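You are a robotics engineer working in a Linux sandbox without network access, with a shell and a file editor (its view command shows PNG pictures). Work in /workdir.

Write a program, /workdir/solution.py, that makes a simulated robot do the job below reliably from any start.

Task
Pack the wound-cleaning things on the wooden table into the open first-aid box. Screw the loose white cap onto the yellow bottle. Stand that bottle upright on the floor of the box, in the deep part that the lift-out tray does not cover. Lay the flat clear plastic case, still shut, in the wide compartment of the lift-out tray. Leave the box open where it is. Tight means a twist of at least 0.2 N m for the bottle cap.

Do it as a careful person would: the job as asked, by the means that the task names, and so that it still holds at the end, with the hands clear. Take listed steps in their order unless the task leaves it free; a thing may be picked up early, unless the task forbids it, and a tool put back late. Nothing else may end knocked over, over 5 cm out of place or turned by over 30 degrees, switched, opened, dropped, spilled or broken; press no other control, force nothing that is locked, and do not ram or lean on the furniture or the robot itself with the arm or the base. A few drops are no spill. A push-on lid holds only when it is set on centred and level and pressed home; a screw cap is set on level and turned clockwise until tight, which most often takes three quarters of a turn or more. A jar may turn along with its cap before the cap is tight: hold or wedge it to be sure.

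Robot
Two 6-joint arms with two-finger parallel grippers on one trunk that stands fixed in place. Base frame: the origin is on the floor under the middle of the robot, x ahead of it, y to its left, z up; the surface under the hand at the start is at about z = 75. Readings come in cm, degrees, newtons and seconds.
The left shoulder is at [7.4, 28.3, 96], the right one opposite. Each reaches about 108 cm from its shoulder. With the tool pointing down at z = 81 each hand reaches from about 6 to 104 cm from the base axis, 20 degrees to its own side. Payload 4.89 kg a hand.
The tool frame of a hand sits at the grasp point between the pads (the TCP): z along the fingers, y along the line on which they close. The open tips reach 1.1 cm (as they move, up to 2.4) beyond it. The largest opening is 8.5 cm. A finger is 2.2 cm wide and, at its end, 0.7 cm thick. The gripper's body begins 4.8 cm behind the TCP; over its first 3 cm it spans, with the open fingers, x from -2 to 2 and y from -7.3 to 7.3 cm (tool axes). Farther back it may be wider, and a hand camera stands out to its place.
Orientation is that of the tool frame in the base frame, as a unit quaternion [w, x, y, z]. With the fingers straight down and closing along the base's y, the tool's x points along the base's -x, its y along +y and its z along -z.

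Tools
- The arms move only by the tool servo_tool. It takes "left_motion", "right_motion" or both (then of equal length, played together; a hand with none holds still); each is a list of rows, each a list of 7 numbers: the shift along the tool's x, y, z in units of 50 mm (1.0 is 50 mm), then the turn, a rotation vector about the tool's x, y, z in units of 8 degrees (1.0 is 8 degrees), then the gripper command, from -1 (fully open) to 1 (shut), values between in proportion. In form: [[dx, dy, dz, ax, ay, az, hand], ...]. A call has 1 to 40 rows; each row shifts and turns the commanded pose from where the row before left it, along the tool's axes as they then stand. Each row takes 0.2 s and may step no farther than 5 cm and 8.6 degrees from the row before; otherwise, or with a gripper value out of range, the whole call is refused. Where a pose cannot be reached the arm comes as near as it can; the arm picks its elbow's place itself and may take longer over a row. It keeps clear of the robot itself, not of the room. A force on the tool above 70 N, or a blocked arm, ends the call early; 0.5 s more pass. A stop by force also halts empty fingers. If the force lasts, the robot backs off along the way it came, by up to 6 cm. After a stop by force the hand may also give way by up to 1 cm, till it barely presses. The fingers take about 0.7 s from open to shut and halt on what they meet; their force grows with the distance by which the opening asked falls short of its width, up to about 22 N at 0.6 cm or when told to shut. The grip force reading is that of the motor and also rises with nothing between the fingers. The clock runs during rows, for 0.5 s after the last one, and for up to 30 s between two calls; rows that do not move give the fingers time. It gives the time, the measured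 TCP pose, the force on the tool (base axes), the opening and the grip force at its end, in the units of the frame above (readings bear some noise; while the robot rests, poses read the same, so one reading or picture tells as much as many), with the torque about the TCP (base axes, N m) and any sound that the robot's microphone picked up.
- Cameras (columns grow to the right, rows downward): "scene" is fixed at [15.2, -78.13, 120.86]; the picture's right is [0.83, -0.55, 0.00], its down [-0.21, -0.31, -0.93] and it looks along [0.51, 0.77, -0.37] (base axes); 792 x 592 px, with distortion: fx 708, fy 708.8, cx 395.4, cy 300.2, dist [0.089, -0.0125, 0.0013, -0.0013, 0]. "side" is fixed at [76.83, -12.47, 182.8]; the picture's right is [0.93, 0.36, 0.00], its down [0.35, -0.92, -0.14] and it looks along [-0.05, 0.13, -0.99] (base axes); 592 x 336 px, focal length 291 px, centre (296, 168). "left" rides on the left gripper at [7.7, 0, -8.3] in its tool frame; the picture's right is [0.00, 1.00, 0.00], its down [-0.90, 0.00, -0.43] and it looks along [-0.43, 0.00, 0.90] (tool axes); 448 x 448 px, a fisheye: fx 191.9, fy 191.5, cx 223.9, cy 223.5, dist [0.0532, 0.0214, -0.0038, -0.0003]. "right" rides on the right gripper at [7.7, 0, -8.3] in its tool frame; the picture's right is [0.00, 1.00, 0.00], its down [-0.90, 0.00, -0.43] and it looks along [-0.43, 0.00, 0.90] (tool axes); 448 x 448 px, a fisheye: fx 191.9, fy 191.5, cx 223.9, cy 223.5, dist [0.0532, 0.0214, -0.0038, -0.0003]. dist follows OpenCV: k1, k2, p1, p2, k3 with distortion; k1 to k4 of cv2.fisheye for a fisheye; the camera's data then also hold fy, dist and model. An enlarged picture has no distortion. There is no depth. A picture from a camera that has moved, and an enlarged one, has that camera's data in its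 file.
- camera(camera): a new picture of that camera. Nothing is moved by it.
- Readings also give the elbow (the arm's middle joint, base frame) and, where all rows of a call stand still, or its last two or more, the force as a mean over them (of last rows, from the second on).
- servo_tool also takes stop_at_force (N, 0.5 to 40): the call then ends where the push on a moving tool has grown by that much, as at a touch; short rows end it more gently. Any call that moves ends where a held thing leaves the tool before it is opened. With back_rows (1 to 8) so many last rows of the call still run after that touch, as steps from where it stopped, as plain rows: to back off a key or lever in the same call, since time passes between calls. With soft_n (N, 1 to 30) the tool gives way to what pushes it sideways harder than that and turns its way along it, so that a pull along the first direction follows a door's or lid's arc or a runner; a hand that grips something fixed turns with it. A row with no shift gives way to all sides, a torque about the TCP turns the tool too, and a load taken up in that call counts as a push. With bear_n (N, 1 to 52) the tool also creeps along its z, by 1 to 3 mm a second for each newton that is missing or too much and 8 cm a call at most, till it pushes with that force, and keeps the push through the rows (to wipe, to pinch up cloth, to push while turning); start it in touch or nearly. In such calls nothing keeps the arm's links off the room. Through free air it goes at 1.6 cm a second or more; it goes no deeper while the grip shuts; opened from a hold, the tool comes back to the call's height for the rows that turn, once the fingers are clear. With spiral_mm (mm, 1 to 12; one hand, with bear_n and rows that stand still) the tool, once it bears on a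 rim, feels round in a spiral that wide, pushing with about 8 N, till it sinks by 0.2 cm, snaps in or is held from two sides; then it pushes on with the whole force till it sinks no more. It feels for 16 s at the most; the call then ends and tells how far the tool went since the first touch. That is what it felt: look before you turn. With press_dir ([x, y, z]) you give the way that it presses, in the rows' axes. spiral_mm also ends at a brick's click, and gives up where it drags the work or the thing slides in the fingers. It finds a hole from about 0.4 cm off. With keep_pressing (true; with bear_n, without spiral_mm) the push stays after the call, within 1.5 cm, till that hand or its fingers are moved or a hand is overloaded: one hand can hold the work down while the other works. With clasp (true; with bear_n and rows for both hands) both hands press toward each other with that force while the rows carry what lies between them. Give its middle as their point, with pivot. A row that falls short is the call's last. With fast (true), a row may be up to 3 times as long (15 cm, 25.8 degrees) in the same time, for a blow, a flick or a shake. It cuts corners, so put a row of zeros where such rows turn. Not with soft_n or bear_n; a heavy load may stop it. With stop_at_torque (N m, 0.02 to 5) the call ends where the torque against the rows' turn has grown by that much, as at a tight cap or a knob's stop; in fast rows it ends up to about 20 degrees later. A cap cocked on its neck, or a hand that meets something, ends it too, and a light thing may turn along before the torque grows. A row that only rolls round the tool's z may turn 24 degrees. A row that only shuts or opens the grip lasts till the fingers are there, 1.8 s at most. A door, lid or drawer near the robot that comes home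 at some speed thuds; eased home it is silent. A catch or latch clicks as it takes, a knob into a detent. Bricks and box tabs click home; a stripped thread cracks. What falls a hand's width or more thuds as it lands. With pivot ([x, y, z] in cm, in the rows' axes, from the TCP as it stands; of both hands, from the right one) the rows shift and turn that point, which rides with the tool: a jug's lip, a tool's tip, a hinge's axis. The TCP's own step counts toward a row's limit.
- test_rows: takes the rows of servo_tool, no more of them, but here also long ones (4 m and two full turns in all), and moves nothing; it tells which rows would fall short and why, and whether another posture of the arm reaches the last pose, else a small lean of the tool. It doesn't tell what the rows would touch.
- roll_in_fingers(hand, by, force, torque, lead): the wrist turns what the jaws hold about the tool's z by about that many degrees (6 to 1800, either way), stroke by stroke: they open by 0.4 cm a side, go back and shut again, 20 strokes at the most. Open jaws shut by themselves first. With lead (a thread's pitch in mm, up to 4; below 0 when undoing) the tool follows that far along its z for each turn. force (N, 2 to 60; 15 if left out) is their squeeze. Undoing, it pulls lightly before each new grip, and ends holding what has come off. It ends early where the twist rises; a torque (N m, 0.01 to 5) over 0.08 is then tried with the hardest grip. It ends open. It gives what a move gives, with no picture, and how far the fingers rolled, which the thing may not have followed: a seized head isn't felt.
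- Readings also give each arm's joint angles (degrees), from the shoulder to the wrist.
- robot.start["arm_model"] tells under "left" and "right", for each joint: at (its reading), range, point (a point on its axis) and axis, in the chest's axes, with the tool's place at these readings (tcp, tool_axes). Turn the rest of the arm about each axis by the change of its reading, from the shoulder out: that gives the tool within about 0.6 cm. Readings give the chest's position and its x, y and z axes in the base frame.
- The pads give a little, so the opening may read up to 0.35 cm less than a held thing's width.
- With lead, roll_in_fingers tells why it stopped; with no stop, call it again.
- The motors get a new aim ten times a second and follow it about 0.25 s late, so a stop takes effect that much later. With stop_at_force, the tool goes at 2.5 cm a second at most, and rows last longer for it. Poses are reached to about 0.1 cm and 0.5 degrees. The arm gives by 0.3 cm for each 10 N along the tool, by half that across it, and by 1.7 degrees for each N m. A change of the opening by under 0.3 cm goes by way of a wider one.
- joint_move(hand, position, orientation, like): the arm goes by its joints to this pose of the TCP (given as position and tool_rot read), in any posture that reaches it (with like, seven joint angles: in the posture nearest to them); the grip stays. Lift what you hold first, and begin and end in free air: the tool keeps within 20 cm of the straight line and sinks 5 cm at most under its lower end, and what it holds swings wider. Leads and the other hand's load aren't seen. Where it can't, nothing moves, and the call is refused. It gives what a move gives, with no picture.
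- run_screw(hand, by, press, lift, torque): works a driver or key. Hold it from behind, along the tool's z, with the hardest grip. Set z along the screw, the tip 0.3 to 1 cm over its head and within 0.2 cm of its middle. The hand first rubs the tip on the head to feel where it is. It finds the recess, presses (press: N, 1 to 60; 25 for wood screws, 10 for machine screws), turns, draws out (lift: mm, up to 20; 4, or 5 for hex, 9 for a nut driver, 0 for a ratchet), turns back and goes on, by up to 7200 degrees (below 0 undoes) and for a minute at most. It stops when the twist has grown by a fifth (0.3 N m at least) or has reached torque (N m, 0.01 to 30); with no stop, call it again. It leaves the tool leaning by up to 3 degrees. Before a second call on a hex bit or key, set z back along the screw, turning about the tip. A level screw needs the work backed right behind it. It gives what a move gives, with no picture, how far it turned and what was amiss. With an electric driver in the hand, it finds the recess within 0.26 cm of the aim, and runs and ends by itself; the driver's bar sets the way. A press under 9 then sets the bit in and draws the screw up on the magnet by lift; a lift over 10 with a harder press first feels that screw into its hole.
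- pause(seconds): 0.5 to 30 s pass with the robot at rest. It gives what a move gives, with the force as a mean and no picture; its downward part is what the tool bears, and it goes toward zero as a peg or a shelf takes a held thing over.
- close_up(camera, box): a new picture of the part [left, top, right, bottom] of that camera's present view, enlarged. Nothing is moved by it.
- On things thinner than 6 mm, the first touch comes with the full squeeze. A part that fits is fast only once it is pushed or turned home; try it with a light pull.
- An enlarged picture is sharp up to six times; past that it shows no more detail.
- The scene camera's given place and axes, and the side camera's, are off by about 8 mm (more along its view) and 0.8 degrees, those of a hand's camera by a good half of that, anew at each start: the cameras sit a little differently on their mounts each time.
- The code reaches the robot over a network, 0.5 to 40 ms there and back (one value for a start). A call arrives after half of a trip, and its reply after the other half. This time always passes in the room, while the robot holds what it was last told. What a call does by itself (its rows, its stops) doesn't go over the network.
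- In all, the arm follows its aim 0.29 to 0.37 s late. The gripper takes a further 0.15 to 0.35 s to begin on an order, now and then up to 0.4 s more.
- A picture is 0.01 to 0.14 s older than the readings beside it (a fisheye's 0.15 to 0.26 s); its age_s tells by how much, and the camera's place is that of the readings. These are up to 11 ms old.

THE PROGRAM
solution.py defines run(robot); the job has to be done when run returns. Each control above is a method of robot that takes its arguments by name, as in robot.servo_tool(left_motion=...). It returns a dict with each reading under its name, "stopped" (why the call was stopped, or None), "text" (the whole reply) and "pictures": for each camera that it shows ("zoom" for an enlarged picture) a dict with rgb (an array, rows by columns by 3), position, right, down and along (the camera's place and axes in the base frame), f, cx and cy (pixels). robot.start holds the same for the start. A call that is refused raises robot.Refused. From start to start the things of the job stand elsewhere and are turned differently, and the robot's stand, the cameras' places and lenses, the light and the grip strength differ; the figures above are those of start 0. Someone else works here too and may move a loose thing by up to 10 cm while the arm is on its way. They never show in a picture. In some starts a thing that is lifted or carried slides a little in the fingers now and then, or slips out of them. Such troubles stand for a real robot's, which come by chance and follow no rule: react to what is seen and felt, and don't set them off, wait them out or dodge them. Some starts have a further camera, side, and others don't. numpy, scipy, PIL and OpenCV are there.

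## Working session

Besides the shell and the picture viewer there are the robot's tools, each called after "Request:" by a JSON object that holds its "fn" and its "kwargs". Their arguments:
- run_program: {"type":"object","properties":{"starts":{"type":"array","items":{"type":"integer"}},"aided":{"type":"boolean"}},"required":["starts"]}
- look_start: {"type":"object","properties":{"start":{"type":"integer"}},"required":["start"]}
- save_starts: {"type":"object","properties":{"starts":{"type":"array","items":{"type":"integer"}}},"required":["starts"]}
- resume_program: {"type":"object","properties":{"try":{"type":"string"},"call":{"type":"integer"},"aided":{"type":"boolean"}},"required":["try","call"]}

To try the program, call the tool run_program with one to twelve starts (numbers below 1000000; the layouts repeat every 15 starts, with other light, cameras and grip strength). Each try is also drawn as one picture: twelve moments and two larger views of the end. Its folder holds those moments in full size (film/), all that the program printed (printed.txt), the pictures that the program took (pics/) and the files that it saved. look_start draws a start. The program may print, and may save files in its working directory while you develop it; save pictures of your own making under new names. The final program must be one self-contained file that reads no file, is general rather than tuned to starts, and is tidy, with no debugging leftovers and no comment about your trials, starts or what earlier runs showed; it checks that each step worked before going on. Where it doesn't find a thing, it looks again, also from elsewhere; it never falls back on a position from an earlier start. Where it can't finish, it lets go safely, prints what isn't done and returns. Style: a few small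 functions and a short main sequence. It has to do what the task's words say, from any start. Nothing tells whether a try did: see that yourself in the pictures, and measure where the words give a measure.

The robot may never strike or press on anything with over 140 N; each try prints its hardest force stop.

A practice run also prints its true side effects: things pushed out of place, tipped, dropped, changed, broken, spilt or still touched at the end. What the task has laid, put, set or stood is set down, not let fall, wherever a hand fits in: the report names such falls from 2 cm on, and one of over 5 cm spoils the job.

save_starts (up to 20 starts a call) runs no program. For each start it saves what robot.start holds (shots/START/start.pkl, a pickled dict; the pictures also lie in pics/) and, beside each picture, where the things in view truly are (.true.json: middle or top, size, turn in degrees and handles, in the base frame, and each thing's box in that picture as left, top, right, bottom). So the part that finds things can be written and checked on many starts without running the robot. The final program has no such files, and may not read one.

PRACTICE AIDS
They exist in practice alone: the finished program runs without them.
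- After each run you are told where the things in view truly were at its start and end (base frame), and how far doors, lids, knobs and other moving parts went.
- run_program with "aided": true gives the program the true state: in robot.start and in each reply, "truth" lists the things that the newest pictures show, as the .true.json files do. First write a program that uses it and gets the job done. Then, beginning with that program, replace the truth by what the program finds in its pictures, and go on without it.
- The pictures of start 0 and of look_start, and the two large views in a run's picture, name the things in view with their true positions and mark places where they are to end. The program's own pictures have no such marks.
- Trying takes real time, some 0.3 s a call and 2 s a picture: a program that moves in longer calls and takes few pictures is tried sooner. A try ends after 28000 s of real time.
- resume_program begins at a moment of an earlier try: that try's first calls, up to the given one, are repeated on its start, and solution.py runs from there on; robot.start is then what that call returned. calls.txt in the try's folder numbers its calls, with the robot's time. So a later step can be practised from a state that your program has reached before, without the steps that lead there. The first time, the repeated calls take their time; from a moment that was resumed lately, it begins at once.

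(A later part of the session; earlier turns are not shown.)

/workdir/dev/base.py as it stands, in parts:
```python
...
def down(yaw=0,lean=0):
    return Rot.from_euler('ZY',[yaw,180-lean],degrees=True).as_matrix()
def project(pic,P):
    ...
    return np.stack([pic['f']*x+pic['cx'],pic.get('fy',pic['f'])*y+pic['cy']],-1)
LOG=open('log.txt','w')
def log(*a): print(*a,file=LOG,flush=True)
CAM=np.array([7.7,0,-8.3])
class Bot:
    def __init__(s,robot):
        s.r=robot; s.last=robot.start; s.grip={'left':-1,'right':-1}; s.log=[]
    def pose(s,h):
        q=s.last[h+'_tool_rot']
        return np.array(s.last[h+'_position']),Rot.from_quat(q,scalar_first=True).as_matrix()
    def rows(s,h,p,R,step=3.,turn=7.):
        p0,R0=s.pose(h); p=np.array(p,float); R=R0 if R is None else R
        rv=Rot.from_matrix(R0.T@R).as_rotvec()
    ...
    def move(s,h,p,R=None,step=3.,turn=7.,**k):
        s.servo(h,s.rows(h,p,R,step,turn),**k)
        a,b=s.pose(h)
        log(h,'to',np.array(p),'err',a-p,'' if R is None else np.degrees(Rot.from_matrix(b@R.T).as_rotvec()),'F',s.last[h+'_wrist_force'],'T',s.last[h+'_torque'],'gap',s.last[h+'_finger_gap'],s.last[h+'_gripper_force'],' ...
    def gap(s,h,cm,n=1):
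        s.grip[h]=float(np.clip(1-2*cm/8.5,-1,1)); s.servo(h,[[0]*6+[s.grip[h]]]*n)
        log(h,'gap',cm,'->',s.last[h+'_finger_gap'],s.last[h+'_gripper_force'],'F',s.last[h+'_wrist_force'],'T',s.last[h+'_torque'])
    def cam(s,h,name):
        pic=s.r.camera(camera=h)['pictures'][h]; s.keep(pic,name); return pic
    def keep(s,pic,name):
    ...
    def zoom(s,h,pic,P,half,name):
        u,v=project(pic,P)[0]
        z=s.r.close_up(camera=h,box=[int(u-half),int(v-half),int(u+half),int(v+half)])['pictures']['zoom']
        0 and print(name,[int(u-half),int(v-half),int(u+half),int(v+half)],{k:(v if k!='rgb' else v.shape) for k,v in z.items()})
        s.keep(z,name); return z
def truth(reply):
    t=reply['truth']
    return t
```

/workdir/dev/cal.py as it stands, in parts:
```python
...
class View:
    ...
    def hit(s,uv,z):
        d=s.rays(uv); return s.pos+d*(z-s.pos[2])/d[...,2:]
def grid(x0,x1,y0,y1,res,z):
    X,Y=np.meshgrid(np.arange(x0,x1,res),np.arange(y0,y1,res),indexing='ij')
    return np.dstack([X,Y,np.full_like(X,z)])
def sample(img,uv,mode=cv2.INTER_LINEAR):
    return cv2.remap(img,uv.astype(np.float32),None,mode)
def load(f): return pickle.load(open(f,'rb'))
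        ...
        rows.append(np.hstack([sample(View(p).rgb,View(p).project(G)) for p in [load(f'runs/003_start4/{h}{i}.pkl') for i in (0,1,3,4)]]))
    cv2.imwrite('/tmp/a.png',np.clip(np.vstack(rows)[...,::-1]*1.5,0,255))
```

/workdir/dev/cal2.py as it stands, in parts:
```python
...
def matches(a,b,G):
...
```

```bash
cd /workdir; ls dev runs; python3 - <<'EOF'
import re
s=open('dev/base.py').read()
s=s.replace("class Bot:","LOG=open('log.txt','w')\ndef log(*a): print(*a,file=LOG,flush=True)\nCAM=np.array([7.7,0,-8.3])\nclass Bot:")
s=s.replace("        print(h,'to'","        log(h,'to'").replace("        print(h,'gap'","        log(h,'gap'").replace("        print(name,[int","        0 and print(name,[int")
open('dev/base.py','w').write(s)
EOF
cat > /tmp/e2.py <<'EOF'
def run(robot):
    b=Bot(robot)
    pickle.dump(robot.start['truth'],open('truth.pkl','wb'))
    T={t['name']:t for t in robot.start['truth']}
    b.move('left',(55,38,108),down(0,0),4); b.move('right',(55,-38,108),down(0,0),4)
    for h,s,eye in (('right',-1,(62,-15,104)),('left',1,(62,8,104))):
        for i,(yaw,lean) in enumerate([(-70,-10),(0,-10),(70,-10),(0,-35),(0,20)]):
            R=down(yaw,lean); b.move(h,eye-R@CAM,R,4,8); b.cam(h,f'{h}{i}')
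        R=down(0,-10); b.move(h,np.array(eye)+(0,8*s,0)-R@CAM,R,4,8); b.cam(h,f'{h}5')
        if h=='right':
            c=np.array(T['clear plastic case']['centre'])
            for i,(yaw,lean) in enumerate([(0,0),(70,0),(-70,0)]):
                R=down(yaw,lean); b.move(h,c+(0,0,14),R,4,8); p=b.cam(h,f'case{i}'); b.zoom(h,p,c,75,f'case{i}_z')
            b.move(h,(55,-38,108),down(0,0),4)
    for n,nm,hh in (('bottle cap','cap',38),('antiseptic bottle','bot',55)):
      c=np.array(T[n]['centre']); c[2]=91
      for i,(yaw,lean) in enumerate([(0,0),(80,0),(-80,0)]):
        R=down(yaw,lean); b.move('left',c,R,4,8); p=b.cam('left',f'{nm}{i}'); b.zoom('left',p,T[n]['centre'],hh,f'{nm}{i}_z')
    c=np.array(T['wide tray well']['top'])
    for i,(d,yaw,lean) in enumerate([((-6,0,18),0,0),((-8,-12,18),0,10),((-8,-6,16),-40,10),((-12,0,14),0,20),((-8,-4,16),30,10)]):
        b.move('left',c+d,down(yaw,lean),4,8); p=b.cam('left',f'box{i}')
        b.zoom('left',p,c+(0,-2,2),62,f'box{i}_z'); b.zoom('left',p,c+(0,-12,2),62,f'box{i}_w')
EOF
cat dev/base.py /tmp/e2.py > solution.py
```

```text
dev:
base.py
cal.py
cal2.py
fix003.pkl
kin.py
mont.py

runs:
002_start0
003_start0
003_start4
003_start7
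003_start8
```

Request:
{"fn": "run_program", "kwargs": {"starts": [0,4,7], "aided": true}}

```text
start 0: the program ran to its end; ended at 72 s after 74 calls; force stops 0; side effects: none; picture: runs/004_start0/film.png
truly, at the start (base frame, cm): antiseptic bottle middle [54.8, 4.3, 79.7], turned -70.0 degrees; first-aid box well top [90.6, 8.3, 75.3], turned -89.0 degrees; clear plastic case middle [64.7, -42.4, 76.1], turned -71.0 degrees; wide tray well top [90.3, 21.4, 81.8], turned -89.0 degrees; bottle cap middle [62.0, 22.9, 75.9], turned -90.0 degrees; long wrapped bandage middle [61.6, -1.6, 76.2]; paper scrap middle [67.8, -13.3, 75.4]; iodine swab sachet middle [67.0, -23.1, 75.8]; long gauze roll middle [76.9, 34.0, 76.3]; alcohol swab sachet middle [67.5, -22.5, 75.2]; alcohol swab sachet middle [64.6, -27.3, 75.2]; torn foil wrapper middle [71.2, -6.9, 75.3]; short gauze roll middle [80.2, 29.2, 76.4]; short wrapped bandage middle [77.1, -15.5, 76.3]; torn paper sleeve middle [74.1, -3.6, 75.4]; plaster tape roll middle [84.7, 35.0, 76.2], turned 132.0 degrees
truly, at the end (base frame, cm): antiseptic bottle middle [54.8, 4.3, 79.7], turned -70.0 degrees; first-aid box well top [90.6, 8.3, 75.3], turned -89.0 degrees; clear plastic case middle [64.7, -42.4, 76.1], turned -71.0 degrees; wide tray well top [90.3, 21.4, 81.8], turned -89.0 degrees; lift-out tray middle [90.4, 19.4, 83.1], turned -89.0 degrees; first-aid box middle [90.7, 13.9, 80.2], turned -89.0 degrees; first-aid box lid middle [103.9, 14.2, 94.2], turned to 96.8 degrees (shut 0.0, open 90.0); red latch middle [103.3, 14.1, 105.7], turned to 70.1 degrees (shut 0.0, open 70.0); red carry handle middle [105.2, 14.1, 91.1], turned to 0.4 degrees (shut 0.0, open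 90.0); short gauze roll middle [80.2, 29.2, 76.4]; plaster tape roll middle [85.4, 30.8, 76.2], turned 132.0 degrees; long gauze roll middle [76.9, 34.0, 76.3]; plaster tape roll middle [84.7, 35.0, 76.2], turned 132.0 degrees; paper scrap middle [83.7, 0.4, 75.3]; bottle cap middle [62.0, 22.9, 75.9], turned -90.0 degrees; torn paper sleeve middle [74.1, -3.6, 75.4]
truly, parts that move: clear case lid turns from 0 (shut) to 95 (open) degrees: -0 at the start, -0 to -0 on the way, -0 at the end; red latch turns from 0 (shut) to 70 (open) degrees: 70.1 at the start, 70.1 to 70.1 on the way, 70.1 at the end; first-aid box lid turns from 0 (shut) to 90 (open) degrees: 96.8 at the start, 96.8 to 96.8 on the way, 96.8 at the end; red carry handle turns from 0 (shut) to 90 (open) degrees: 0.4 at the start, 0.4 to 0.4 on the way, 0.4 at the end

start 4: the program ran to its end; ended at 73 s after 74 calls; force stops 0; side effects: none; picture: runs/004_start4/film.png
truly, at the start (base frame, cm): antiseptic bottle middle [50.7, 28.8, 79.7], turned 147.0 degrees; first-aid box well top [85.6, 8.3, 75.3], turned -89.0 degrees; clear plastic case middle [76.3, -28.7, 76.1], turned 154.0 degrees; wide tray well top [85.3, 21.4, 81.8], turned -89.0 degrees; long wrapped bandage middle [56.6, -1.6, 76.2]; bottle cap middle [57.0, 22.9, 75.9], turned -90.0 degrees; long gauze roll middle [71.9, 34.0, 76.3]; paper scrap middle [62.8, -13.3, 75.4]; torn foil wrapper middle [66.2, -6.9, 75.3]; short gauze roll middle [75.2, 29.2, 76.4]; torn paper sleeve middle [69.1, -3.6, 75.4]; iodine swab sachet middle [62.0, -23.1, 75.8]; alcohol swab sachet middle [62.5, -22.5, 75.2]; plaster tape roll middle [79.7, 35.0, 76.2], turned 132.0 degrees; plaster tape roll middle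 [80.4, 30.8, 76.2], turned 132.0 degrees
truly, at the end (base frame, cm): antiseptic bottle middle [50.7, 28.8, 79.7], turned 147.0 degrees; first-aid box well top [85.6, 8.3, 75.3], turned -89.0 degrees; clear plastic case middle [76.3, -28.7, 76.1], turned 154.0 degrees; wide tray well top [85.3, 21.4, 81.8], turned -89.0 degrees; lift-out tray middle [85.4, 19.4, 83.1], turned -89.0 degrees; first-aid box middle [85.7, 13.9, 80.2], turned -89.0 degrees; first-aid box lid middle [98.9, 14.2, 94.2], turned to 96.8 degrees (shut 0.0, open 90.0); red latch middle [98.3, 14.1, 105.7], turned to 70.1 degrees (shut 0.0, open 70.0); red carry handle middle [100.2, 14.1, 91.1], turned to 0.4 degrees (shut 0.0, open 90.0); short gauze roll middle [75.2, 29.2, 76.4]; plaster tape roll middle [80.4, 30.8, 76.2], turned 132.0 degrees; long gauze roll middle [71.9, 34.0, 76.3]; plaster tape roll middle [79.7, 35.0, 76.2], turned 132.0 degrees; paper scrap middle [78.7, 0.4, 75.3]; bottle cap middle [57.0, 22.9, 75.9], turned -90.0 degrees; torn paper sleeve middle [69.1, -3.6, 75.4]
truly, parts that move: clear case lid turns from 0 (shut) to 95 (open) degrees: -0 at the start, -0 to -0 on the way, -0 at the end; carton flap turns from 0 (shut) to 88 (open) degrees: -0 at the start, -0 to -0 on the way, -0 at the end; red latch turns from 0 (shut) to 70 (open) degrees: 70.1 at the start, 70.1 to 70.1 on the way, 70.1 at the end; first-aid box lid turns from 0 (shut) to 90 (open) degrees: 96.8 at the start, 96.8 to 96.8 on the way, 96.8 at the end; red carry handle turns from 0 (shut) to 90 (open) degrees: 0.4 at the start, 0.4 to 0.4 on the way, 0.4 at the end

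start 7: the program ran to its end; ended at 72 s after 74 calls; force stops 0; side effects: none; picture: runs/004_start7/film.png
truly, at the start (base frame, cm): antiseptic bottle middle [52.8, 11.5, 79.7], turned -113.0 degrees; first-aid box well top [85.6, 8.3, 75.3], turned -89.0 degrees; clear plastic case middle [57.6, -41.6, 76.1], turned 57.0 degrees; wide tray well top [85.3, 21.4, 81.8], turned -89.0 degrees; bottle cap middle [57.0, 22.9, 75.9], turned -90.0 degrees; long gauze roll middle [71.9, 34.0, 76.3]; short gauze roll middle [75.2, 29.2, 76.4]; plaster tape roll middle [79.7, 35.0, 76.2], turned 132.0 degrees; plaster tape roll middle [80.4, 30.8, 76.2], turned 132.0 degrees; paper scrap middle [62.8, -13.3, 75.4]; iodine swab sachet middle [62.0, -23.1, 75.8]; long wrapped bandage middle [56.6, -1.6, 76.2]; alcohol swab sachet middle [62.5, -22.5, 75.2]; lift-out tray middle [85.4, 19.4, 83.1], turned -89.0 degrees; alcohol swab sachet middle [59.6, -27.3, 75.2]; torn foil wrapper middle [66.2, -6.9, 75.3]
truly, at the end (base frame, cm): antiseptic bottle middle [52.8, 11.5, 79.7], turned -113.0 degrees; first-aid box well top [85.6, 8.3, 75.3], turned -89.0 degrees; clear plastic case middle [57.6, -41.6, 76.1], turned 57.0 degrees; wide tray well top [85.3, 21.4, 81.8], turned -89.0 degrees; lift-out tray middle [85.4, 19.4, 83.1], turned -89.0 degrees; first-aid box middle [85.7, 13.9, 80.2], turned -89.0 degrees; first-aid box lid middle [98.9, 14.2, 94.2], turned to 96.8 degrees (shut 0.0, open 90.0); red latch middle [98.3, 14.1, 105.7], turned to 70.1 degrees (shut 0.0, open 70.0); red carry handle middle [100.2, 14.1, 91.1], turned to 0.4 degrees (shut 0.0, open 90.0); short gauze roll middle [75.2, 29.2, 76.4]; plaster tape roll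 middle [80.4, 30.8, 76.2], turned 132.0 degrees; long gauze roll middle [71.9, 34.0, 76.3]; plaster tape roll middle [79.7, 35.0, 76.2], turned 132.0 degrees; paper scrap middle [78.7, 0.4, 75.3]; bottle cap middle [57.0, 22.9, 75.9], turned -90.0 degrees; clear case lid middle [57.5, -41.5, 77.8], turned to -0.0 degrees (shut 0.0, open 95.0)
truly, parts that move: clear case lid turns from 0 (shut) to 95 (open) degrees: -0 at the start, -0 to -0 on the way, -0 at the end; red latch turns from 0 (shut) to 70 (open) degrees: 70.1 at the start, 70.1 to 70.1 on the way, 70.1 at the end; first-aid box lid turns from 0 (shut) to 90 (open) degrees: 96.8 at the start, 96.8 to 96.8 on the way, 96.8 at the end; red carry handle turns from 0 (shut) to 90 (open) degrees: 0.4 at the start, 0.4 to 0.4 on the way, 0.4 at the end
```

```bash
cd /workdir; cat > dev/cal3.py <<'EOF'
import sys; sys.path.insert(0,'/workdir/dev')
from cal2 import *
def calib2(pics,off=0.0):
    e=pics[0]['position']
    G=grid(e[0]-35,e[0]+35,e[1]-40,e[1]+40,0.15,75.3)
    M=[(a,b,*matches(View(a),View(b),G)) for a,b in itertools.combinations(pics,2)]
    def f(x):
        out=[]
        for a,b,ua,ub in M:
            o=x[6:8] if len(x)>6 else off
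            out.append((View(b,x[:6]).project(View(a,x[:6]).hit(ua+o,75.3))-ub-o).ravel())
        return np.concatenate(out)
    R=[]
    for n in (6,8):
        r=least_squares(f,np.zeros(n),loss='soft_l1',f_scale=0.3,diff_step=None)
        r=least_squares(f,r.x,loss='cauchy',f_scale=0.2)
        R.append(r); print('     ',r.x,len(r.fun),np.median(abs(r.fun)).round(3),np.sqrt(np.diag(np.linalg.inv(r.jac.T@r.jac)))*0.2)
    return R[0].x
if __name__=='__main__':
  out={}
  for s in (0,4,7):
    for h in ('left','right'):
        pics=[load(f'runs/004_start{s}/{h}{i}.pkl') for i in range(6)]
        print(s,h); out[s,h]=calib2(pics[:5]); calib2([pics[i] for i in (0,2,3,4)])
  pickle.dump(out,open('dev/fix004.pkl','wb'))
EOF
time python3 dev/cal3.py
```

```text
0 left
      [ 0.084  0.183  0.039  0.355  0.294 -0.326] 2062 0.25 [0.008 0.011 0.006 0.02  0.014 0.012]
      [ 0.037  0.208  0.041  0.417  0.437 -0.314  0.747 -0.356] 2062 0.252 [0.018 0.019 0.006 0.045 0.052 0.013 0.256 0.219]
      [ 0.091  0.118  0.028  0.461  0.284 -0.278] 1112 0.271 [0.011 0.015 0.008 0.027 0.016 0.016]
      [ 0.036  0.128  0.028  0.492  0.564 -0.249  1.261 -0.158] 1112 0.272 [0.02  0.022 0.009 0.061 0.087 0.018 0.386 0.264]
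0 right
      [ 0.369 -0.071  0.028  0.243  0.052 -0.065] 2564 0.312 [0.009 0.012 0.007 0.023 0.014 0.012]
      [ 0.538 -0.152  0.031 -0.153 -0.589 -0.07  -3.155  1.835] 2564 0.308 [0.02  0.019 0.006 0.047 0.075 0.015 0.358 0.214]
      [ 0.354 -0.134  0.013  0.361  0.061 -0.149] 1312 0.241 [0.009 0.015 0.009 0.03  0.015 0.012]
      [ 0.435 -0.13   0.013  0.366 -0.4   -0.206 -2.077 -0.036] 1312 0.234 [0.018 0.02  0.009 0.062 0.086 0.016 0.383 0.26 ]
4 left
      [ 0.274  0.266 -0.096 -0.637 -0.338  0.431] 2060 0.319 [0.009 0.012 0.007 0.022 0.013 0.013]
      [ 0.249  0.064 -0.094 -0.942 -0.152  0.477  0.801  2.073] 2060 0.312 [0.02  0.022 0.007 0.039 0.074 0.015 0.349 0.204]
      [ 0.252  0.204 -0.107 -0.528 -0.363  0.412] 1034 0.332 [0.011 0.018 0.01  0.033 0.015 0.018]
      [ 0.369 -0.145 -0.095 -1.175 -0.738  0.507 -1.802  3.802] 1034 0.318 [0.028 0.028 0.01  0.048 0.121 0.019 0.55  0.228]
4 right
      [ 0.167  0.689 -0.189 -0.224  0.122 -0.526] 2908 0.341 [0.008 0.012 0.007 0.023 0.012 0.012]
      [ 0.159  0.7   -0.193 -0.175  0.153 -0.522  0.151 -0.218] 2908 0.337 [0.016 0.017 0.007 0.051 0.065 0.015 0.302 0.215]
      [ 0.139  0.679 -0.184 -0.215  0.115 -0.616] 1704 0.298 [0.009 0.015 0.007 0.028 0.012 0.015]
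      [ 0.097  0.686 -0.187 -0.194  0.276 -0.604  0.784 -0.117] 1704 0.297 [0.019 0.018 0.008 0.062 0.072 0.017 0.336 0.237]
7 left
      [-0.416  0.037  0.441 -0.167  0.593 -0.066] 1962 0.267 [0.01  0.011 0.007 0.02  0.016 0.012]
      [-0.323  0.026  0.438 -0.273  0.221 -0.114 -1.814  0.424] 1962 0.269 [0.018 0.019 0.007 0.055 0.062 0.014 0.296 0.257]
      [-0.367  0.006  0.435 -0.116  0.651 -0.022] 1002 0.276 [0.012 0.017 0.009 0.03  0.019 0.015]
      [-0.38   0.013  0.432 -0.065  0.728 -0.009  0.349 -0.209] 1002 0.271 [0.025 0.023 0.01  0.08  0.114 0.021 0.518 0.334]
7 right
      [ 0.479  0.375  0.047 -0.027 -0.111 -0.235] 2906 0.634 [0.01  0.013 0.007 0.025 0.015 0.013]
      [ 0.434  0.524  0.016  0.454  0.285 -0.197  1.666 -2.317] 2906 0.625 [0.02  0.02  0.008 0.052 0.078 0.014 0.363 0.236]
      [ 0.423  0.405  0.076 -0.093 -0.149 -0.339] 1756 0.486 [0.011 0.016 0.008 0.031 0.015 0.016]
      [ 0.297  0.476  0.043  0.349  0.228 -0.41   1.831 -1.799] 1756 0.446 [0.021 0.02  0.009 0.062 0.081 0.019 0.376 0.245]
real	0m26.651s
user	0m31.521s
sys	0m1.972s
```

```bash
cd /workdir; sed -i 's/^        pic=s.r.camera(camera=h)/        s.last=s.r.pause(seconds=0.7); pic=s.r.camera(camera=h)/' dev/base.py; cat dev/base.py /tmp/e2.py > solution.py; grep -n "pause" solution.py
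```

```text
46:        s.last=s.r.pause(seconds=0.7); pic=s.r.camera(camera=h)['pictures'][h]; s.keep(pic,name); return pic
```

Request:
{"fn": "run_program", "kwargs": {"starts": [0,7], "aided": true}}

```text
start 0: the program ran to its end; ended at 104 s after 100 calls; force stops 0; side effects: none; picture: runs/005_start0/film.png
truly, at the start (base frame, cm): antiseptic bottle middle [54.8, 4.3, 79.7], turned -70.0 degrees; first-aid box well top [90.6, 8.3, 75.3], turned -89.0 degrees; clear plastic case middle [64.7, -42.4, 76.1], turned -71.0 degrees; wide tray well top [90.3, 21.4, 81.8], turned -89.0 degrees; bottle cap middle [62.0, 22.9, 75.9], turned -90.0 degrees; long wrapped bandage middle [61.6, -1.6, 76.2]; paper scrap middle [67.8, -13.3, 75.4]; iodine swab sachet middle [67.0, -23.1, 75.8]; long gauze roll middle [76.9, 34.0, 76.3]; alcohol swab sachet middle [67.5, -22.5, 75.2]; alcohol swab sachet middle [64.6, -27.3, 75.2]; torn foil wrapper middle [71.2, -6.9, 75.3]; short gauze roll middle [80.2, 29.2, 76.4]; short wrapped bandage middle [77.1, -15.5, 76.3]; torn paper sleeve middle [74.1, -3.6, 75.4]; plaster tape roll middle [84.7, 35.0, 76.2], turned 132.0 degrees
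truly, at the end (base frame, cm): antiseptic bottle middle [54.8, 4.3, 79.7], turned -70.0 degrees; first-aid box well top [90.6, 8.3, 75.3], turned -89.0 degrees; clear plastic case middle [64.7, -42.4, 76.1], turned -71.0 degrees; wide tray well top [90.3, 21.4, 81.8], turned -89.0 degrees; lift-out tray middle [90.4, 19.4, 83.1], turned -89.0 degrees; first-aid box middle [90.7, 13.9, 80.2], turned -89.0 degrees; first-aid box lid middle [103.9, 14.2, 94.2], turned to 96.8 degrees (shut 0.0, open 90.0); red latch middle [103.3, 14.1, 105.7], turned to 70.1 degrees (shut 0.0, open 70.0); red carry handle middle [105.2, 14.1, 91.1], turned to 0.4 degrees (shut 0.0, open 90.0); short gauze roll middle [80.2, 29.2, 76.4]; plaster tape roll middle [85.4, 30.8, 76.2], turned 132.0 degrees; long gauze roll middle [76.9, 34.0, 76.3]; plaster tape roll middle [84.7, 35.0, 76.2], turned 132.0 degrees; paper scrap middle [83.7, 0.4, 75.3]; bottle cap middle [62.0, 22.9, 75.9], turned -90.0 degrees; torn paper sleeve middle [74.1, -3.6, 75.4]
truly, parts that move: clear case lid turns from 0 (shut) to 95 (open) degrees: -0 at the start, -0 to -0 on the way, -0 at the end; red latch turns from 0 (shut) to 70 (open) degrees: 70.1 at the start, 70.1 to 70.1 on the way, 70.1 at the end; first-aid box lid turns from 0 (shut) to 90 (open) degrees: 96.8 at the start, 96.8 to 96.8 on the way, 96.8 at the end; red carry handle turns from 0 (shut) to 90 (open) degrees: 0.4 at the start, 0.4 to 0.4 on the way, 0.4 at the end

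start 7: the program ran to its end; ended at 104 s after 100 calls; force stops 0; side effects: none; picture: runs/005_start7/film.png
truly, at the start (base frame, cm): antiseptic bottle middle [52.8, 11.5, 79.7], turned -113.0 degrees; first-aid box well top [85.6, 8.3, 75.3], turned -89.0 degrees; clear plastic case middle [57.6, -41.6, 76.1], turned 57.0 degrees; wide tray well top [85.3, 21.4, 81.8], turned -89.0 degrees; bottle cap middle [57.0, 22.9, 75.9], turned -90.0 degrees; long gauze roll middle [71.9, 34.0, 76.3]; short gauze roll middle [75.2, 29.2, 76.4]; plaster tape roll middle [79.7, 35.0, 76.2], turned 132.0 degrees; plaster tape roll middle [80.4, 30.8, 76.2], turned 132.0 degrees; paper scrap middle [62.8, -13.3, 75.4]; iodine swab sachet middle [62.0, -23.1, 75.8]; long wrapped bandage middle [56.6, -1.6, 76.2]; alcohol swab sachet middle [62.5, -22.5, 75.2]; lift-out tray middle [85.4, 19.4, 83.1], turned -89.0 degrees; alcohol swab sachet middle [59.6, -27.3, 75.2]; torn foil wrapper middle [66.2, -6.9, 75.3]
truly, at the end (base frame, cm): antiseptic bottle middle [52.8, 11.5, 79.7], turned -113.0 degrees; first-aid box well top [85.6, 8.3, 75.3], turned -89.0 degrees; clear plastic case middle [57.6, -41.6, 76.1], turned 57.0 degrees; wide tray well top [85.3, 21.4, 81.8], turned -89.0 degrees; lift-out tray middle [85.4, 19.4, 83.1], turned -89.0 degrees; first-aid box middle [85.7, 13.9, 80.2], turned -89.0 degrees; first-aid box lid middle [98.9, 14.2, 94.2], turned to 96.8 degrees (shut 0.0, open 90.0); red latch middle [98.3, 14.1, 105.7], turned to 70.1 degrees (shut 0.0, open 70.0); red carry handle middle [100.2, 14.1, 91.1], turned to 0.4 degrees (shut 0.0, open 90.0); short gauze roll middle [75.2, 29.2, 76.4]; plaster tape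 roll middle [80.4, 30.8, 76.2], turned 132.0 degrees; long gauze roll middle [71.9, 34.0, 76.3]; plaster tape roll middle [79.7, 35.0, 76.2], turned 132.0 degrees; paper scrap middle [78.7, 0.4, 75.3]; bottle cap middle [57.0, 22.9, 75.9], turned -90.0 degrees; clear case lid middle [57.5, -41.5, 77.8], turned to -0.0 degrees (shut 0.0, open 95.0)
truly, parts that move: clear case lid turns from 0 (shut) to 95 (open) degrees: -0 at the start, -0 to -0 on the way, -0 at the end; red latch turns from 0 (shut) to 70 (open) degrees: 70.1 at the start, 70.1 to 70.1 on the way, 70.1 at the end; first-aid box lid turns from 0 (shut) to 90 (open) degrees: 96.8 at the start, 96.8 to 96.8 on the way, 96.8 at the end; red carry handle turns from 0 (shut) to 90 (open) degrees: 0.4 at the start, 0.4 to 0.4 on the way, 0.4 at the end
```

```bash
cd /workdir; sed -i 's/004/005/g; s/for s in (0,4,7)/for s in (0,7)/' dev/cal3.py; time python3 dev/cal3.py
```

```text
0 left
      [ 0.06   0.169  0.228  0.266  0.147 -0.107] 2108 0.176 [0.007 0.009 0.005 0.016 0.01  0.009]
      [ 0.055  0.187  0.227  0.316  0.163 -0.103  0.086 -0.266] 2108 0.181 [0.015 0.015 0.005 0.037 0.046 0.01  0.223 0.177]
      [ 0.074  0.149  0.231  0.3    0.167 -0.109] 1124 0.184 [0.009 0.013 0.007 0.025 0.013 0.012]
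      [ 0.036  0.156  0.228  0.347  0.342 -0.087  0.814 -0.183] 1124 0.185 [0.019 0.019 0.008 0.05  0.082 0.015 0.371 0.211]
0 right
      [ 0.383  0.005  0.217 -0.007 -0.12   0.348] 2718 0.144 [0.006 0.008 0.004 0.015 0.009 0.008]
      [ 0.433  0.014  0.218  0.005 -0.325  0.332 -0.989 -0.106] 2718 0.142 [0.012 0.012 0.004 0.03  0.042 0.008 0.199 0.135]
      [ 0.385 -0.032  0.216  0.062 -0.114  0.332] 1300 0.129 [0.007 0.011 0.005 0.021 0.011 0.01 ]
      [ 0.399 -0.028  0.216  0.077 -0.191  0.325 -0.345 -0.076] 1300 0.13 [0.014 0.013 0.006 0.038 0.067 0.012 0.299 0.15 ]
7 left
      [-0.44  -0.019  0.644 -0.144  0.548 -0.113] 1990 0.201 [0.008 0.009 0.006 0.016 0.013 0.009]
      [-0.479 -0.01   0.645 -0.122  0.668 -0.102  0.628 -0.131] 1990 0.199 [0.017 0.017 0.006 0.041 0.051 0.01  0.254 0.211]
      [-0.463 -0.086  0.629 -0.022  0.529 -0.134] 1036 0.224 [0.011 0.015 0.008 0.029 0.017 0.014]
      [-0.531 -0.084  0.63  -0.006  0.842 -0.092  1.467 -0.077] 1036 0.219 [0.021 0.022 0.009 0.061 0.086 0.017 0.391 0.263]
7 right
      [ 0.356  0.195  0.25   0.087 -0.407  0.014] 3014 0.149 [0.005 0.007 0.004 0.014 0.009 0.008]
      [ 0.416  0.236  0.243  0.23  -0.685 -0.015 -1.301 -0.706] 3014 0.142 [0.011 0.01  0.004 0.028 0.045 0.009 0.207 0.124]
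      [ 0.359  0.199  0.251  0.076 -0.398  0.013] 1856 0.152 [0.006 0.008 0.005 0.016 0.009 0.009]
      [ 0.395  0.227  0.245  0.191 -0.582 -0.005 -0.841 -0.543] 1856 0.145 [0.012 0.011 0.005 0.032 0.056 0.01  0.252 0.134]
real	0m16.976s
user	0m19.061s
sys	0m1.379s
```

```bash
cd /workdir; cat > dev/fit.py <<'EOF'
import sys; sys.path.insert(0,'/workdir/dev')
from cal import *
from scipy.ndimage import gaussian_filter1d
from scipy.spatial import ConvexHull
def pale(v,k=None):
    im=v.rgb.astype(np.float32); y=im[...,:2].mean(2)
    k=np.median(im[...,2]/(y+1)) if k is None else k
    return im[...,2]-k*y
def circle(r,z,n=72):
    t=np.arange(n)*2*np.pi/n; return np.c_[r*np.cos(t),r*np.sin(t),np.full(n,z)]
def rrect(a,b,r,z,n=8):
    P=[]
    for k,(sx,sy) in enumerate([(1,1),(-1,1),(-1,-1),(1,-1)]):
        t=(k+np.linspace(0,1,n))*np.pi/2
        P.append(np.c_[sx*(a/2-r)+r*np.cos(t),sy*(b/2-r)+r*np.sin(t),np.full(n,z)])
    return np.vstack(P)
def place(P,x,y,yaw=0): return P@Rot.from_euler('z',yaw,degrees=True).as_matrix().T+(x,y,0)
def hull_samples(v,P,n=100):
    uv=v.project(P); i=ConvexHull(uv).vertices; j=np.roll(i,-1)
    d=uv[j]-uv[i]; L=np.linalg.norm(d,axis=1); c=np.r_[0,np.cumsum(L)]
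    s=(np.arange(n)+.5)/n*c[-1]; e=np.searchsorted(c,s)-1; w=((s-c[e])/L[e])[:,None]
    return i[e],j[e],w,(d[e]/L[e,None])[:,::-1]*(1,-1)
def edges(img,uv,nrm,reach):
    t=np.arange(-reach-2,reach+2.01,0.25)
    g=-gaussian_filter1d(sample(img,uv[:,None]+t[None,:,None]*nrm[:,None]),4,axis=1,order=1)[:,8:-8]
    k=g.argmax(1); return t[8:-8][k],g.max(1)*4
def fit(views,imgs,model,x,reaches=(25,10,4,3),show=None):
    x=np.array(x,float)
    for reach in reaches:
        D=[]
        for v,img in zip(views,imgs):
            for part,P in enumerate(model(x)):
                i,j,w,n=hull_samples(v,P); uv=v.project(P[i]*(1-w)+P[j]*w)
                t,g=edges(img,uv,n,reach); ok=g>0.3*np.percentile(g,75)
                D.append((v,part,i[ok],j[ok],w[ok],n[ok],(uv+t[:,None]*n)[ok]))
        def f(x):
            M=model(x); return np.concatenate([((v.project(M[k][i]*(1-w)+M[k][j]*w)-q)*n).sum(1) for v,k,i,j,w,n,q in D])
        r=least_squares(f,x,loss='cauchy',f_scale=max(0.7,reach/5)); x=r.x
    if show:
        ims=[]
        for v in views:
            im=cv2.resize(np.clip(v.rgb*1.5,0,255).astype(np.uint8)[...,::-1].copy(),None,fx=1.3,fy=1.3)
            for P in model(x):
                i,j,w,n=hull_samples(v,P)
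                for p in v.project(P[i]*(1-w)+P[j]*w): cv2.circle(im,tuple(((p+.5)*1.3).astype(int)),1,(0,0,255),-1)
            ims.append(im)
        cv2.imwrite(show,np.hstack(ims))
    return x,np.median(abs(r.fun))
if __name__=='__main__':
    FIX=load('dev/fix005.pkl')
    for s in (0,7):
        T={t['name']:t for t in load(f'runs/005_start{s}/truth.pkl')}
        c=T['bottle cap']['centre']
        for fix in (np.zeros(6),FIX[s,'left']):
            V=[View(load(f'runs/005_start{s}/cap{i}_z.pkl'),fix) for i in range(3)]; I=[pale(v) for v in V]
            m=lambda x:[place(np.vstack([circle(x[2],x[3]),circle(x[2],x[4])]),x[0],x[1])]
            print('cap',c,fit(V,I,m,[c[0],c[1],1.42,75,76.8],show='/tmp/c.png'))
            for v,i in zip(V,I): print('    single',fit([v],[i],lambda x:m([*x,1.42,75,76.75]),c[:2]))
        c=T['clear plastic case']
        V=[View(load(f'runs/005_start{s}/case{i}_z.pkl'),FIX[s,'right']) for i in range(3)]; I=[pale(v,0.45) for v in V]
        m=lambda x:[place(np.vstack([rrect(x[3],x[4],x[5],75),rrect(x[6],x[7],x[8],x[9])]),*x[:3])]
        print('case',c['centre'],c['yaw'],fit(V,I,m,[*c['centre'][:2],c['yaw'],12,6,.6,12.4,6.4,.8,77.6],show='/tmp/d.png'))
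        c=T['antiseptic bottle']['centre']
        V=[View(load(f'runs/005_start{s}/bot{i}_z.pkl'),FIX[s,'left']) for i in range(3)]; I=[-pale(v) for v in V]
        m=lambda x:[place(np.vstack([circle(x[2],x[3]),circle(x[2],x[4])]),x[0],x[1]),place(np.vstack([circle(x[5],83),circle(x[5],x[6])]),x[0],x[1])]
        print('bottle',c,fit(V,I,m,[c[0],c[1],2.12,75.3,81.3,1.1,84.5],show='/tmp/e.png'))
    cv2.imwrite('/tmp/a.png',np.vstack([cv2.imread(f'/tmp/{k}.png') for k in 'cde']))
EOF
python3 dev/fit.py
```

```text
cap [62.0, 22.9, 75.9] (array([61.945, 23.057,  1.546, 76.285, 75.746]), np.float64(0.3240340583707256))
    single (array([61.626, 23.115]), np.float64(1.6131716503597922))
    single (array([61.8  , 22.729]), np.float64(0.953322288042643))
    single (array([61.973, 23.38 ]), np.float64(1.1101420050476731))
cap [62.0, 22.9, 75.9] (array([62.007, 23.144,  1.392, 75.048, 76.648]), np.float64(0.5976889419005407))
    single (array([61.944, 23.115]), np.float64(1.4662821098116536))
    single (array([61.865, 23.043]), np.float64(0.8368746636168002))
    single (array([62.028, 23.068]), np.float64(0.700800509961151))
case [64.7, -42.4, 76.1] -71.0 (array([ 64.738, -42.306, -70.5  ,  12.163,   5.952,   0.926,  12.125,   6.153,   0.905,  77.701]), np.float64(0.5245823411844784))
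bottle [54.8, 4.3, 79.7] (array([54.755,  4.437,  2.101, 75.304, 81.552,  0.939, 84.567]), np.float64(1.4151544059334968))
cap [57.0, 22.9, 75.9] (array([56.973, 23.017,  2.091, 78.208, 76.51 ]), np.float64(1.59429477156676))
    single (array([56.941, 23.72 ]), np.float64(0.47640751993334796))
    single (array([56.218, 23.115]), np.float64(0.5330405315297858))
    single (array([57.68 , 23.055]), np.float64(0.38039339036931497))
cap [57.0, 22.9, 75.9] (array([56.915, 22.958,  1.459, 76.754, 77.187]), np.float64(0.4546324896467566))
    single (array([56.895, 23.   ]), np.float64(1.2972246518938935))
    single (array([56.824, 22.927]), np.float64(0.9744123717561266))
    single (array([57.023, 22.859]), np.float64(0.9185302156516455))
case [57.6, -41.6, 76.1] 57.0 (array([ 57.427, -41.505,  57.553,  12.036,   5.403,   0.533,  12.024,   6.105,   0.749,  77.805]), np.float64(0.27856978277155453))
bottle [52.8, 11.5, 79.7] (array([52.693, 11.495,  2.077, 75.399, 81.704,  0.91 , 84.65 ]), np.float64(1.3283597563808045))
```

View /tmp/a.png

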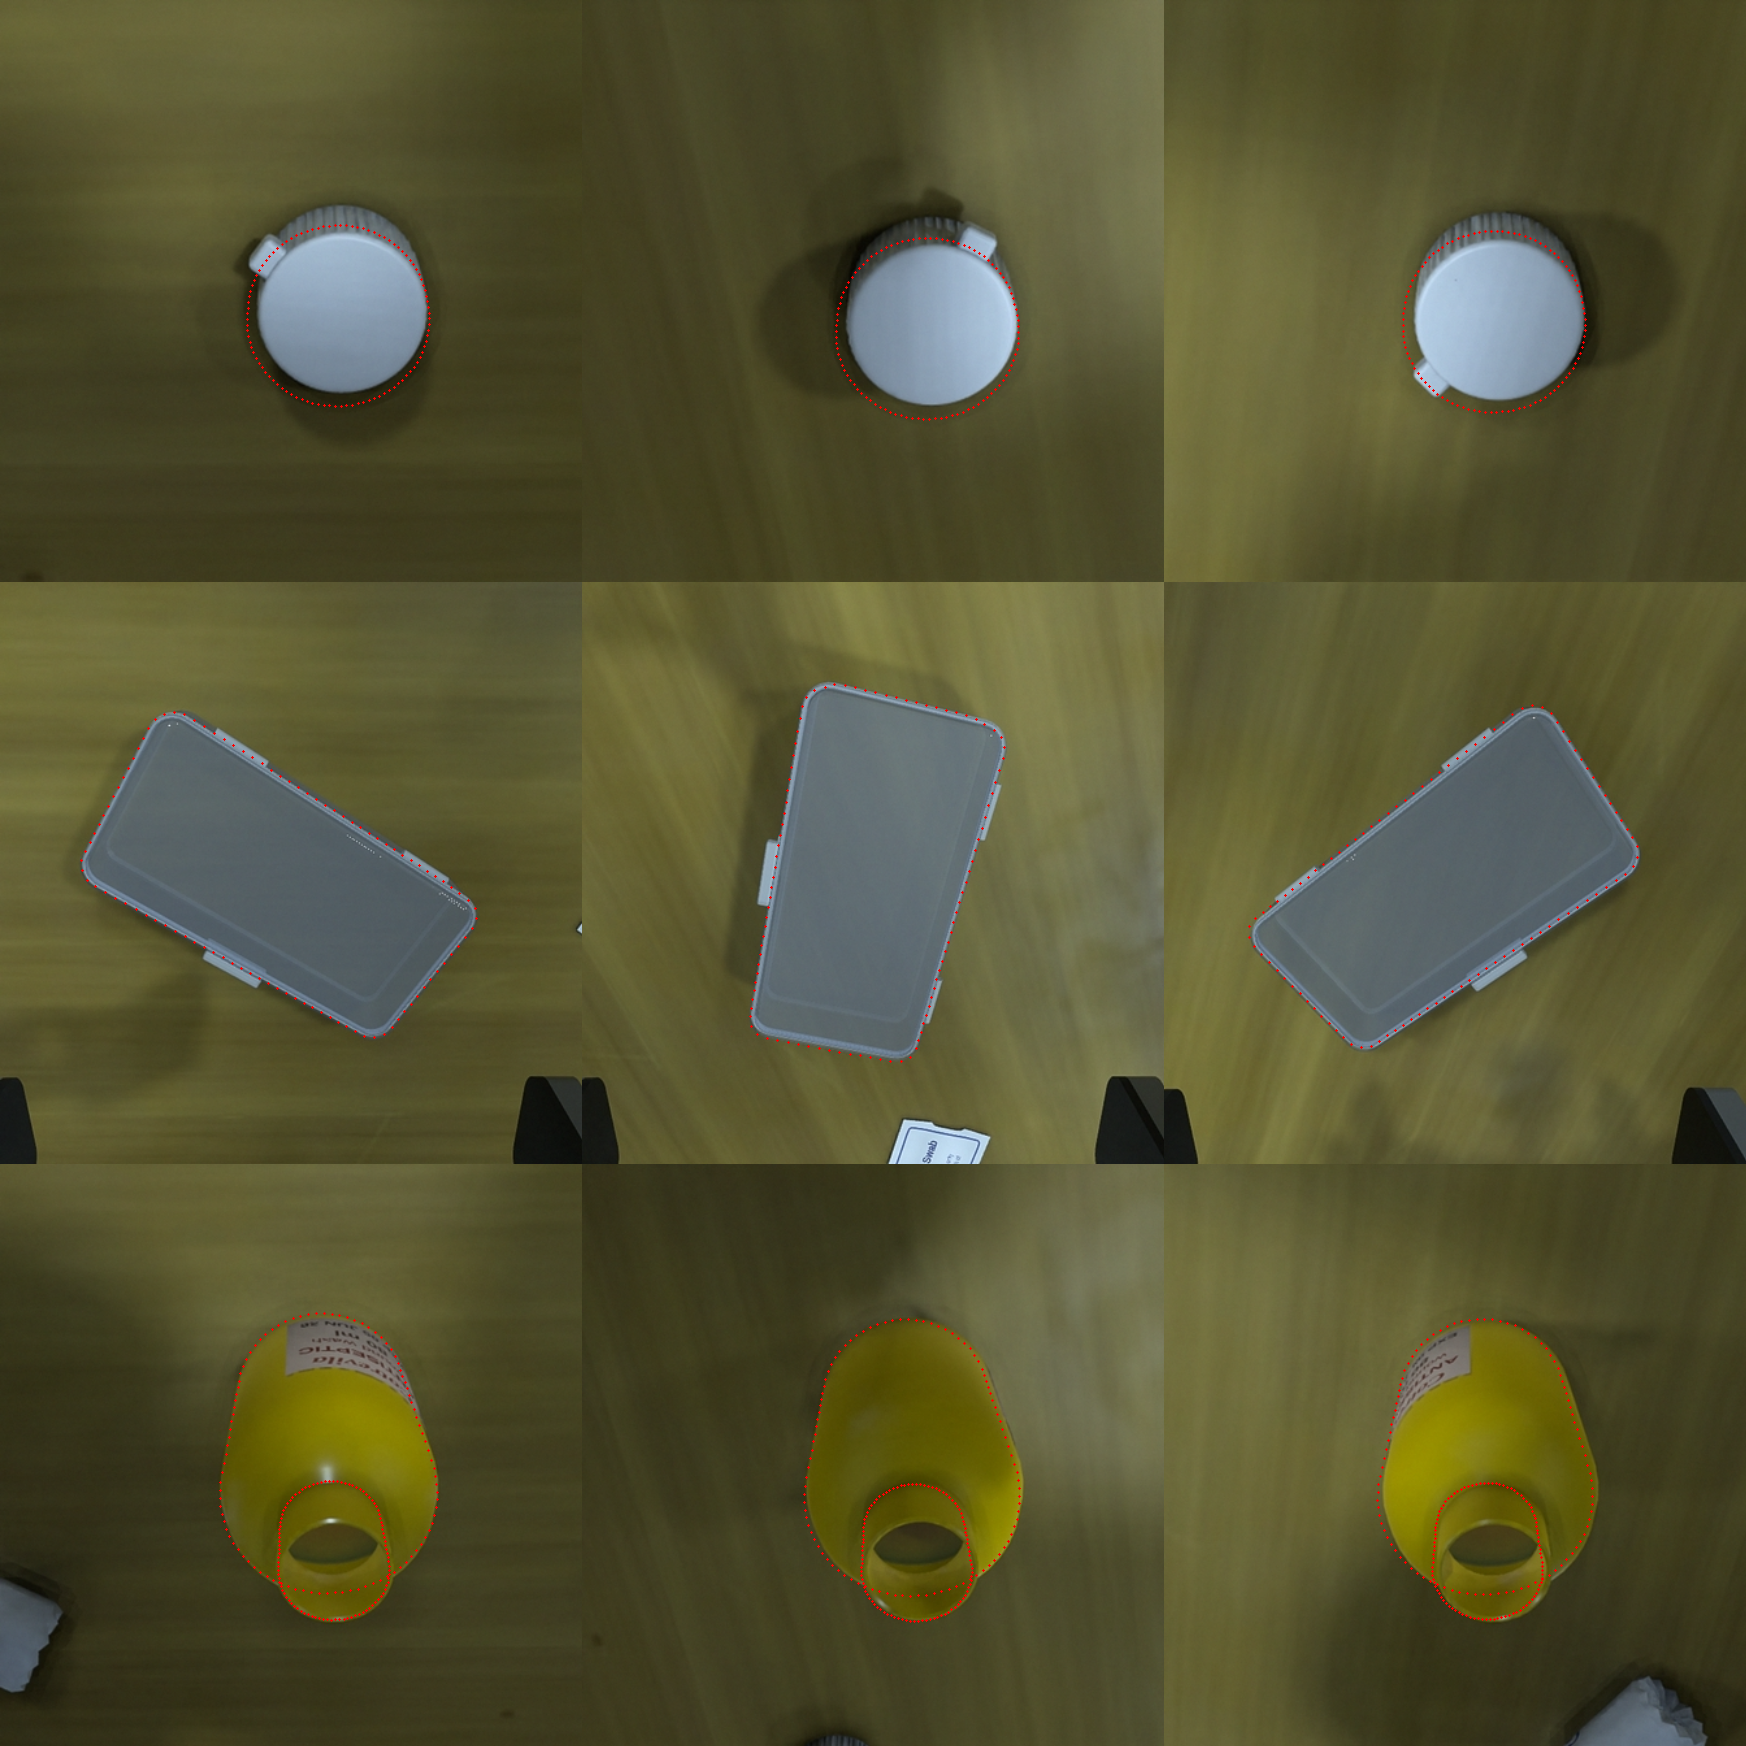

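```bash
cd /workdir; cat > /tmp/t.py <<'EOF'
import sys; sys.path.insert(0,'/workdir/dev')
from fit import *
FIX=load('dev/fix005.pkl')
for s in (0,7):
    T={t['name']:t for t in load(f'runs/005_start{s}/truth.pkl')}; c=T['bottle cap']['centre']
    V=[View(load(f'runs/005_start{s}/cap{i}_z.pkl'),FIX[s,'left']) for i in range(3)]; I=[pale(v) for v in V]
    m=lambda x:[place(circle(x[2],x[3]),x[0],x[1])]
    x,e=fit(V,I,m,[c[0],c[1],1.42,76.8]); print(c,x,e)
    for v,i in zip(V,I): print('    single',fit([v],[i],lambda y:m([*y,1.37,76.75]),c[:2]))
# box, in its own frame (origin: middle of the box), projected on z = 85
s=0
G=grid(-11,11,-15,15,0.04,85.0); G=place(G.reshape(-1,3),90.7,13.9,1).reshape(G.shape)
ims=[]
for i in (0,1,2,3):
    im=0
    for k in 'zw':
        v=View(load(f'runs/005_start{s}/box{i}_{k}.pkl'),FIX[s,'left']); a=sample(v.rgb,v.project(G)); im=np.maximum(im,a)
    im=np.clip((im-40.)*2.2,0,255).astype(np.uint8)[...,::-1].copy()
    for y in range(-14,15,2): cv2.line(im,(int((y+15)/.04),0),(int((y+15)/.04),10),(0,255,0)); cv2.putText(im,str(y),(int((y+15)/.04)-6,22),0,.35,(0,255,0))
    for x in range(-10,11,2): cv2.line(im,(0,int((x+11)/.04)),(10,int((x+11)/.04)),(0,255,0)); cv2.putText(im,str(x),(12,int((x+11)/.04)+3),0,.35,(0,255,0))
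    ims.append(im)
cv2.imwrite('/tmp/a.png',np.vstack([np.hstack(ims[:2]),np.hstack(ims[2:])]))
EOF
python3 /tmp/t.py
```

```text
[62.0, 22.9, 75.9] [61.973 23.137  1.368 76.804] 1.3829147893468747
    single (array([61.991, 23.145]), np.float64(0.00860136795690054))
    single (array([61.852, 23.104]), np.float64(0.22161069135733602))
    single (array([62.059, 23.019]), np.float64(0.2692264187589744))
[57.0, 22.9, 75.9] [56.889 23.023  1.357 76.906] 1.8047597020615753
    single (array([56.942, 23.038]), np.float64(0.2327930674024497))
    single (array([56.832, 22.99 ]), np.float64(0.23652781725100677))
    single (array([57.013, 22.924]), np.float64(0.2609080811855481))
```

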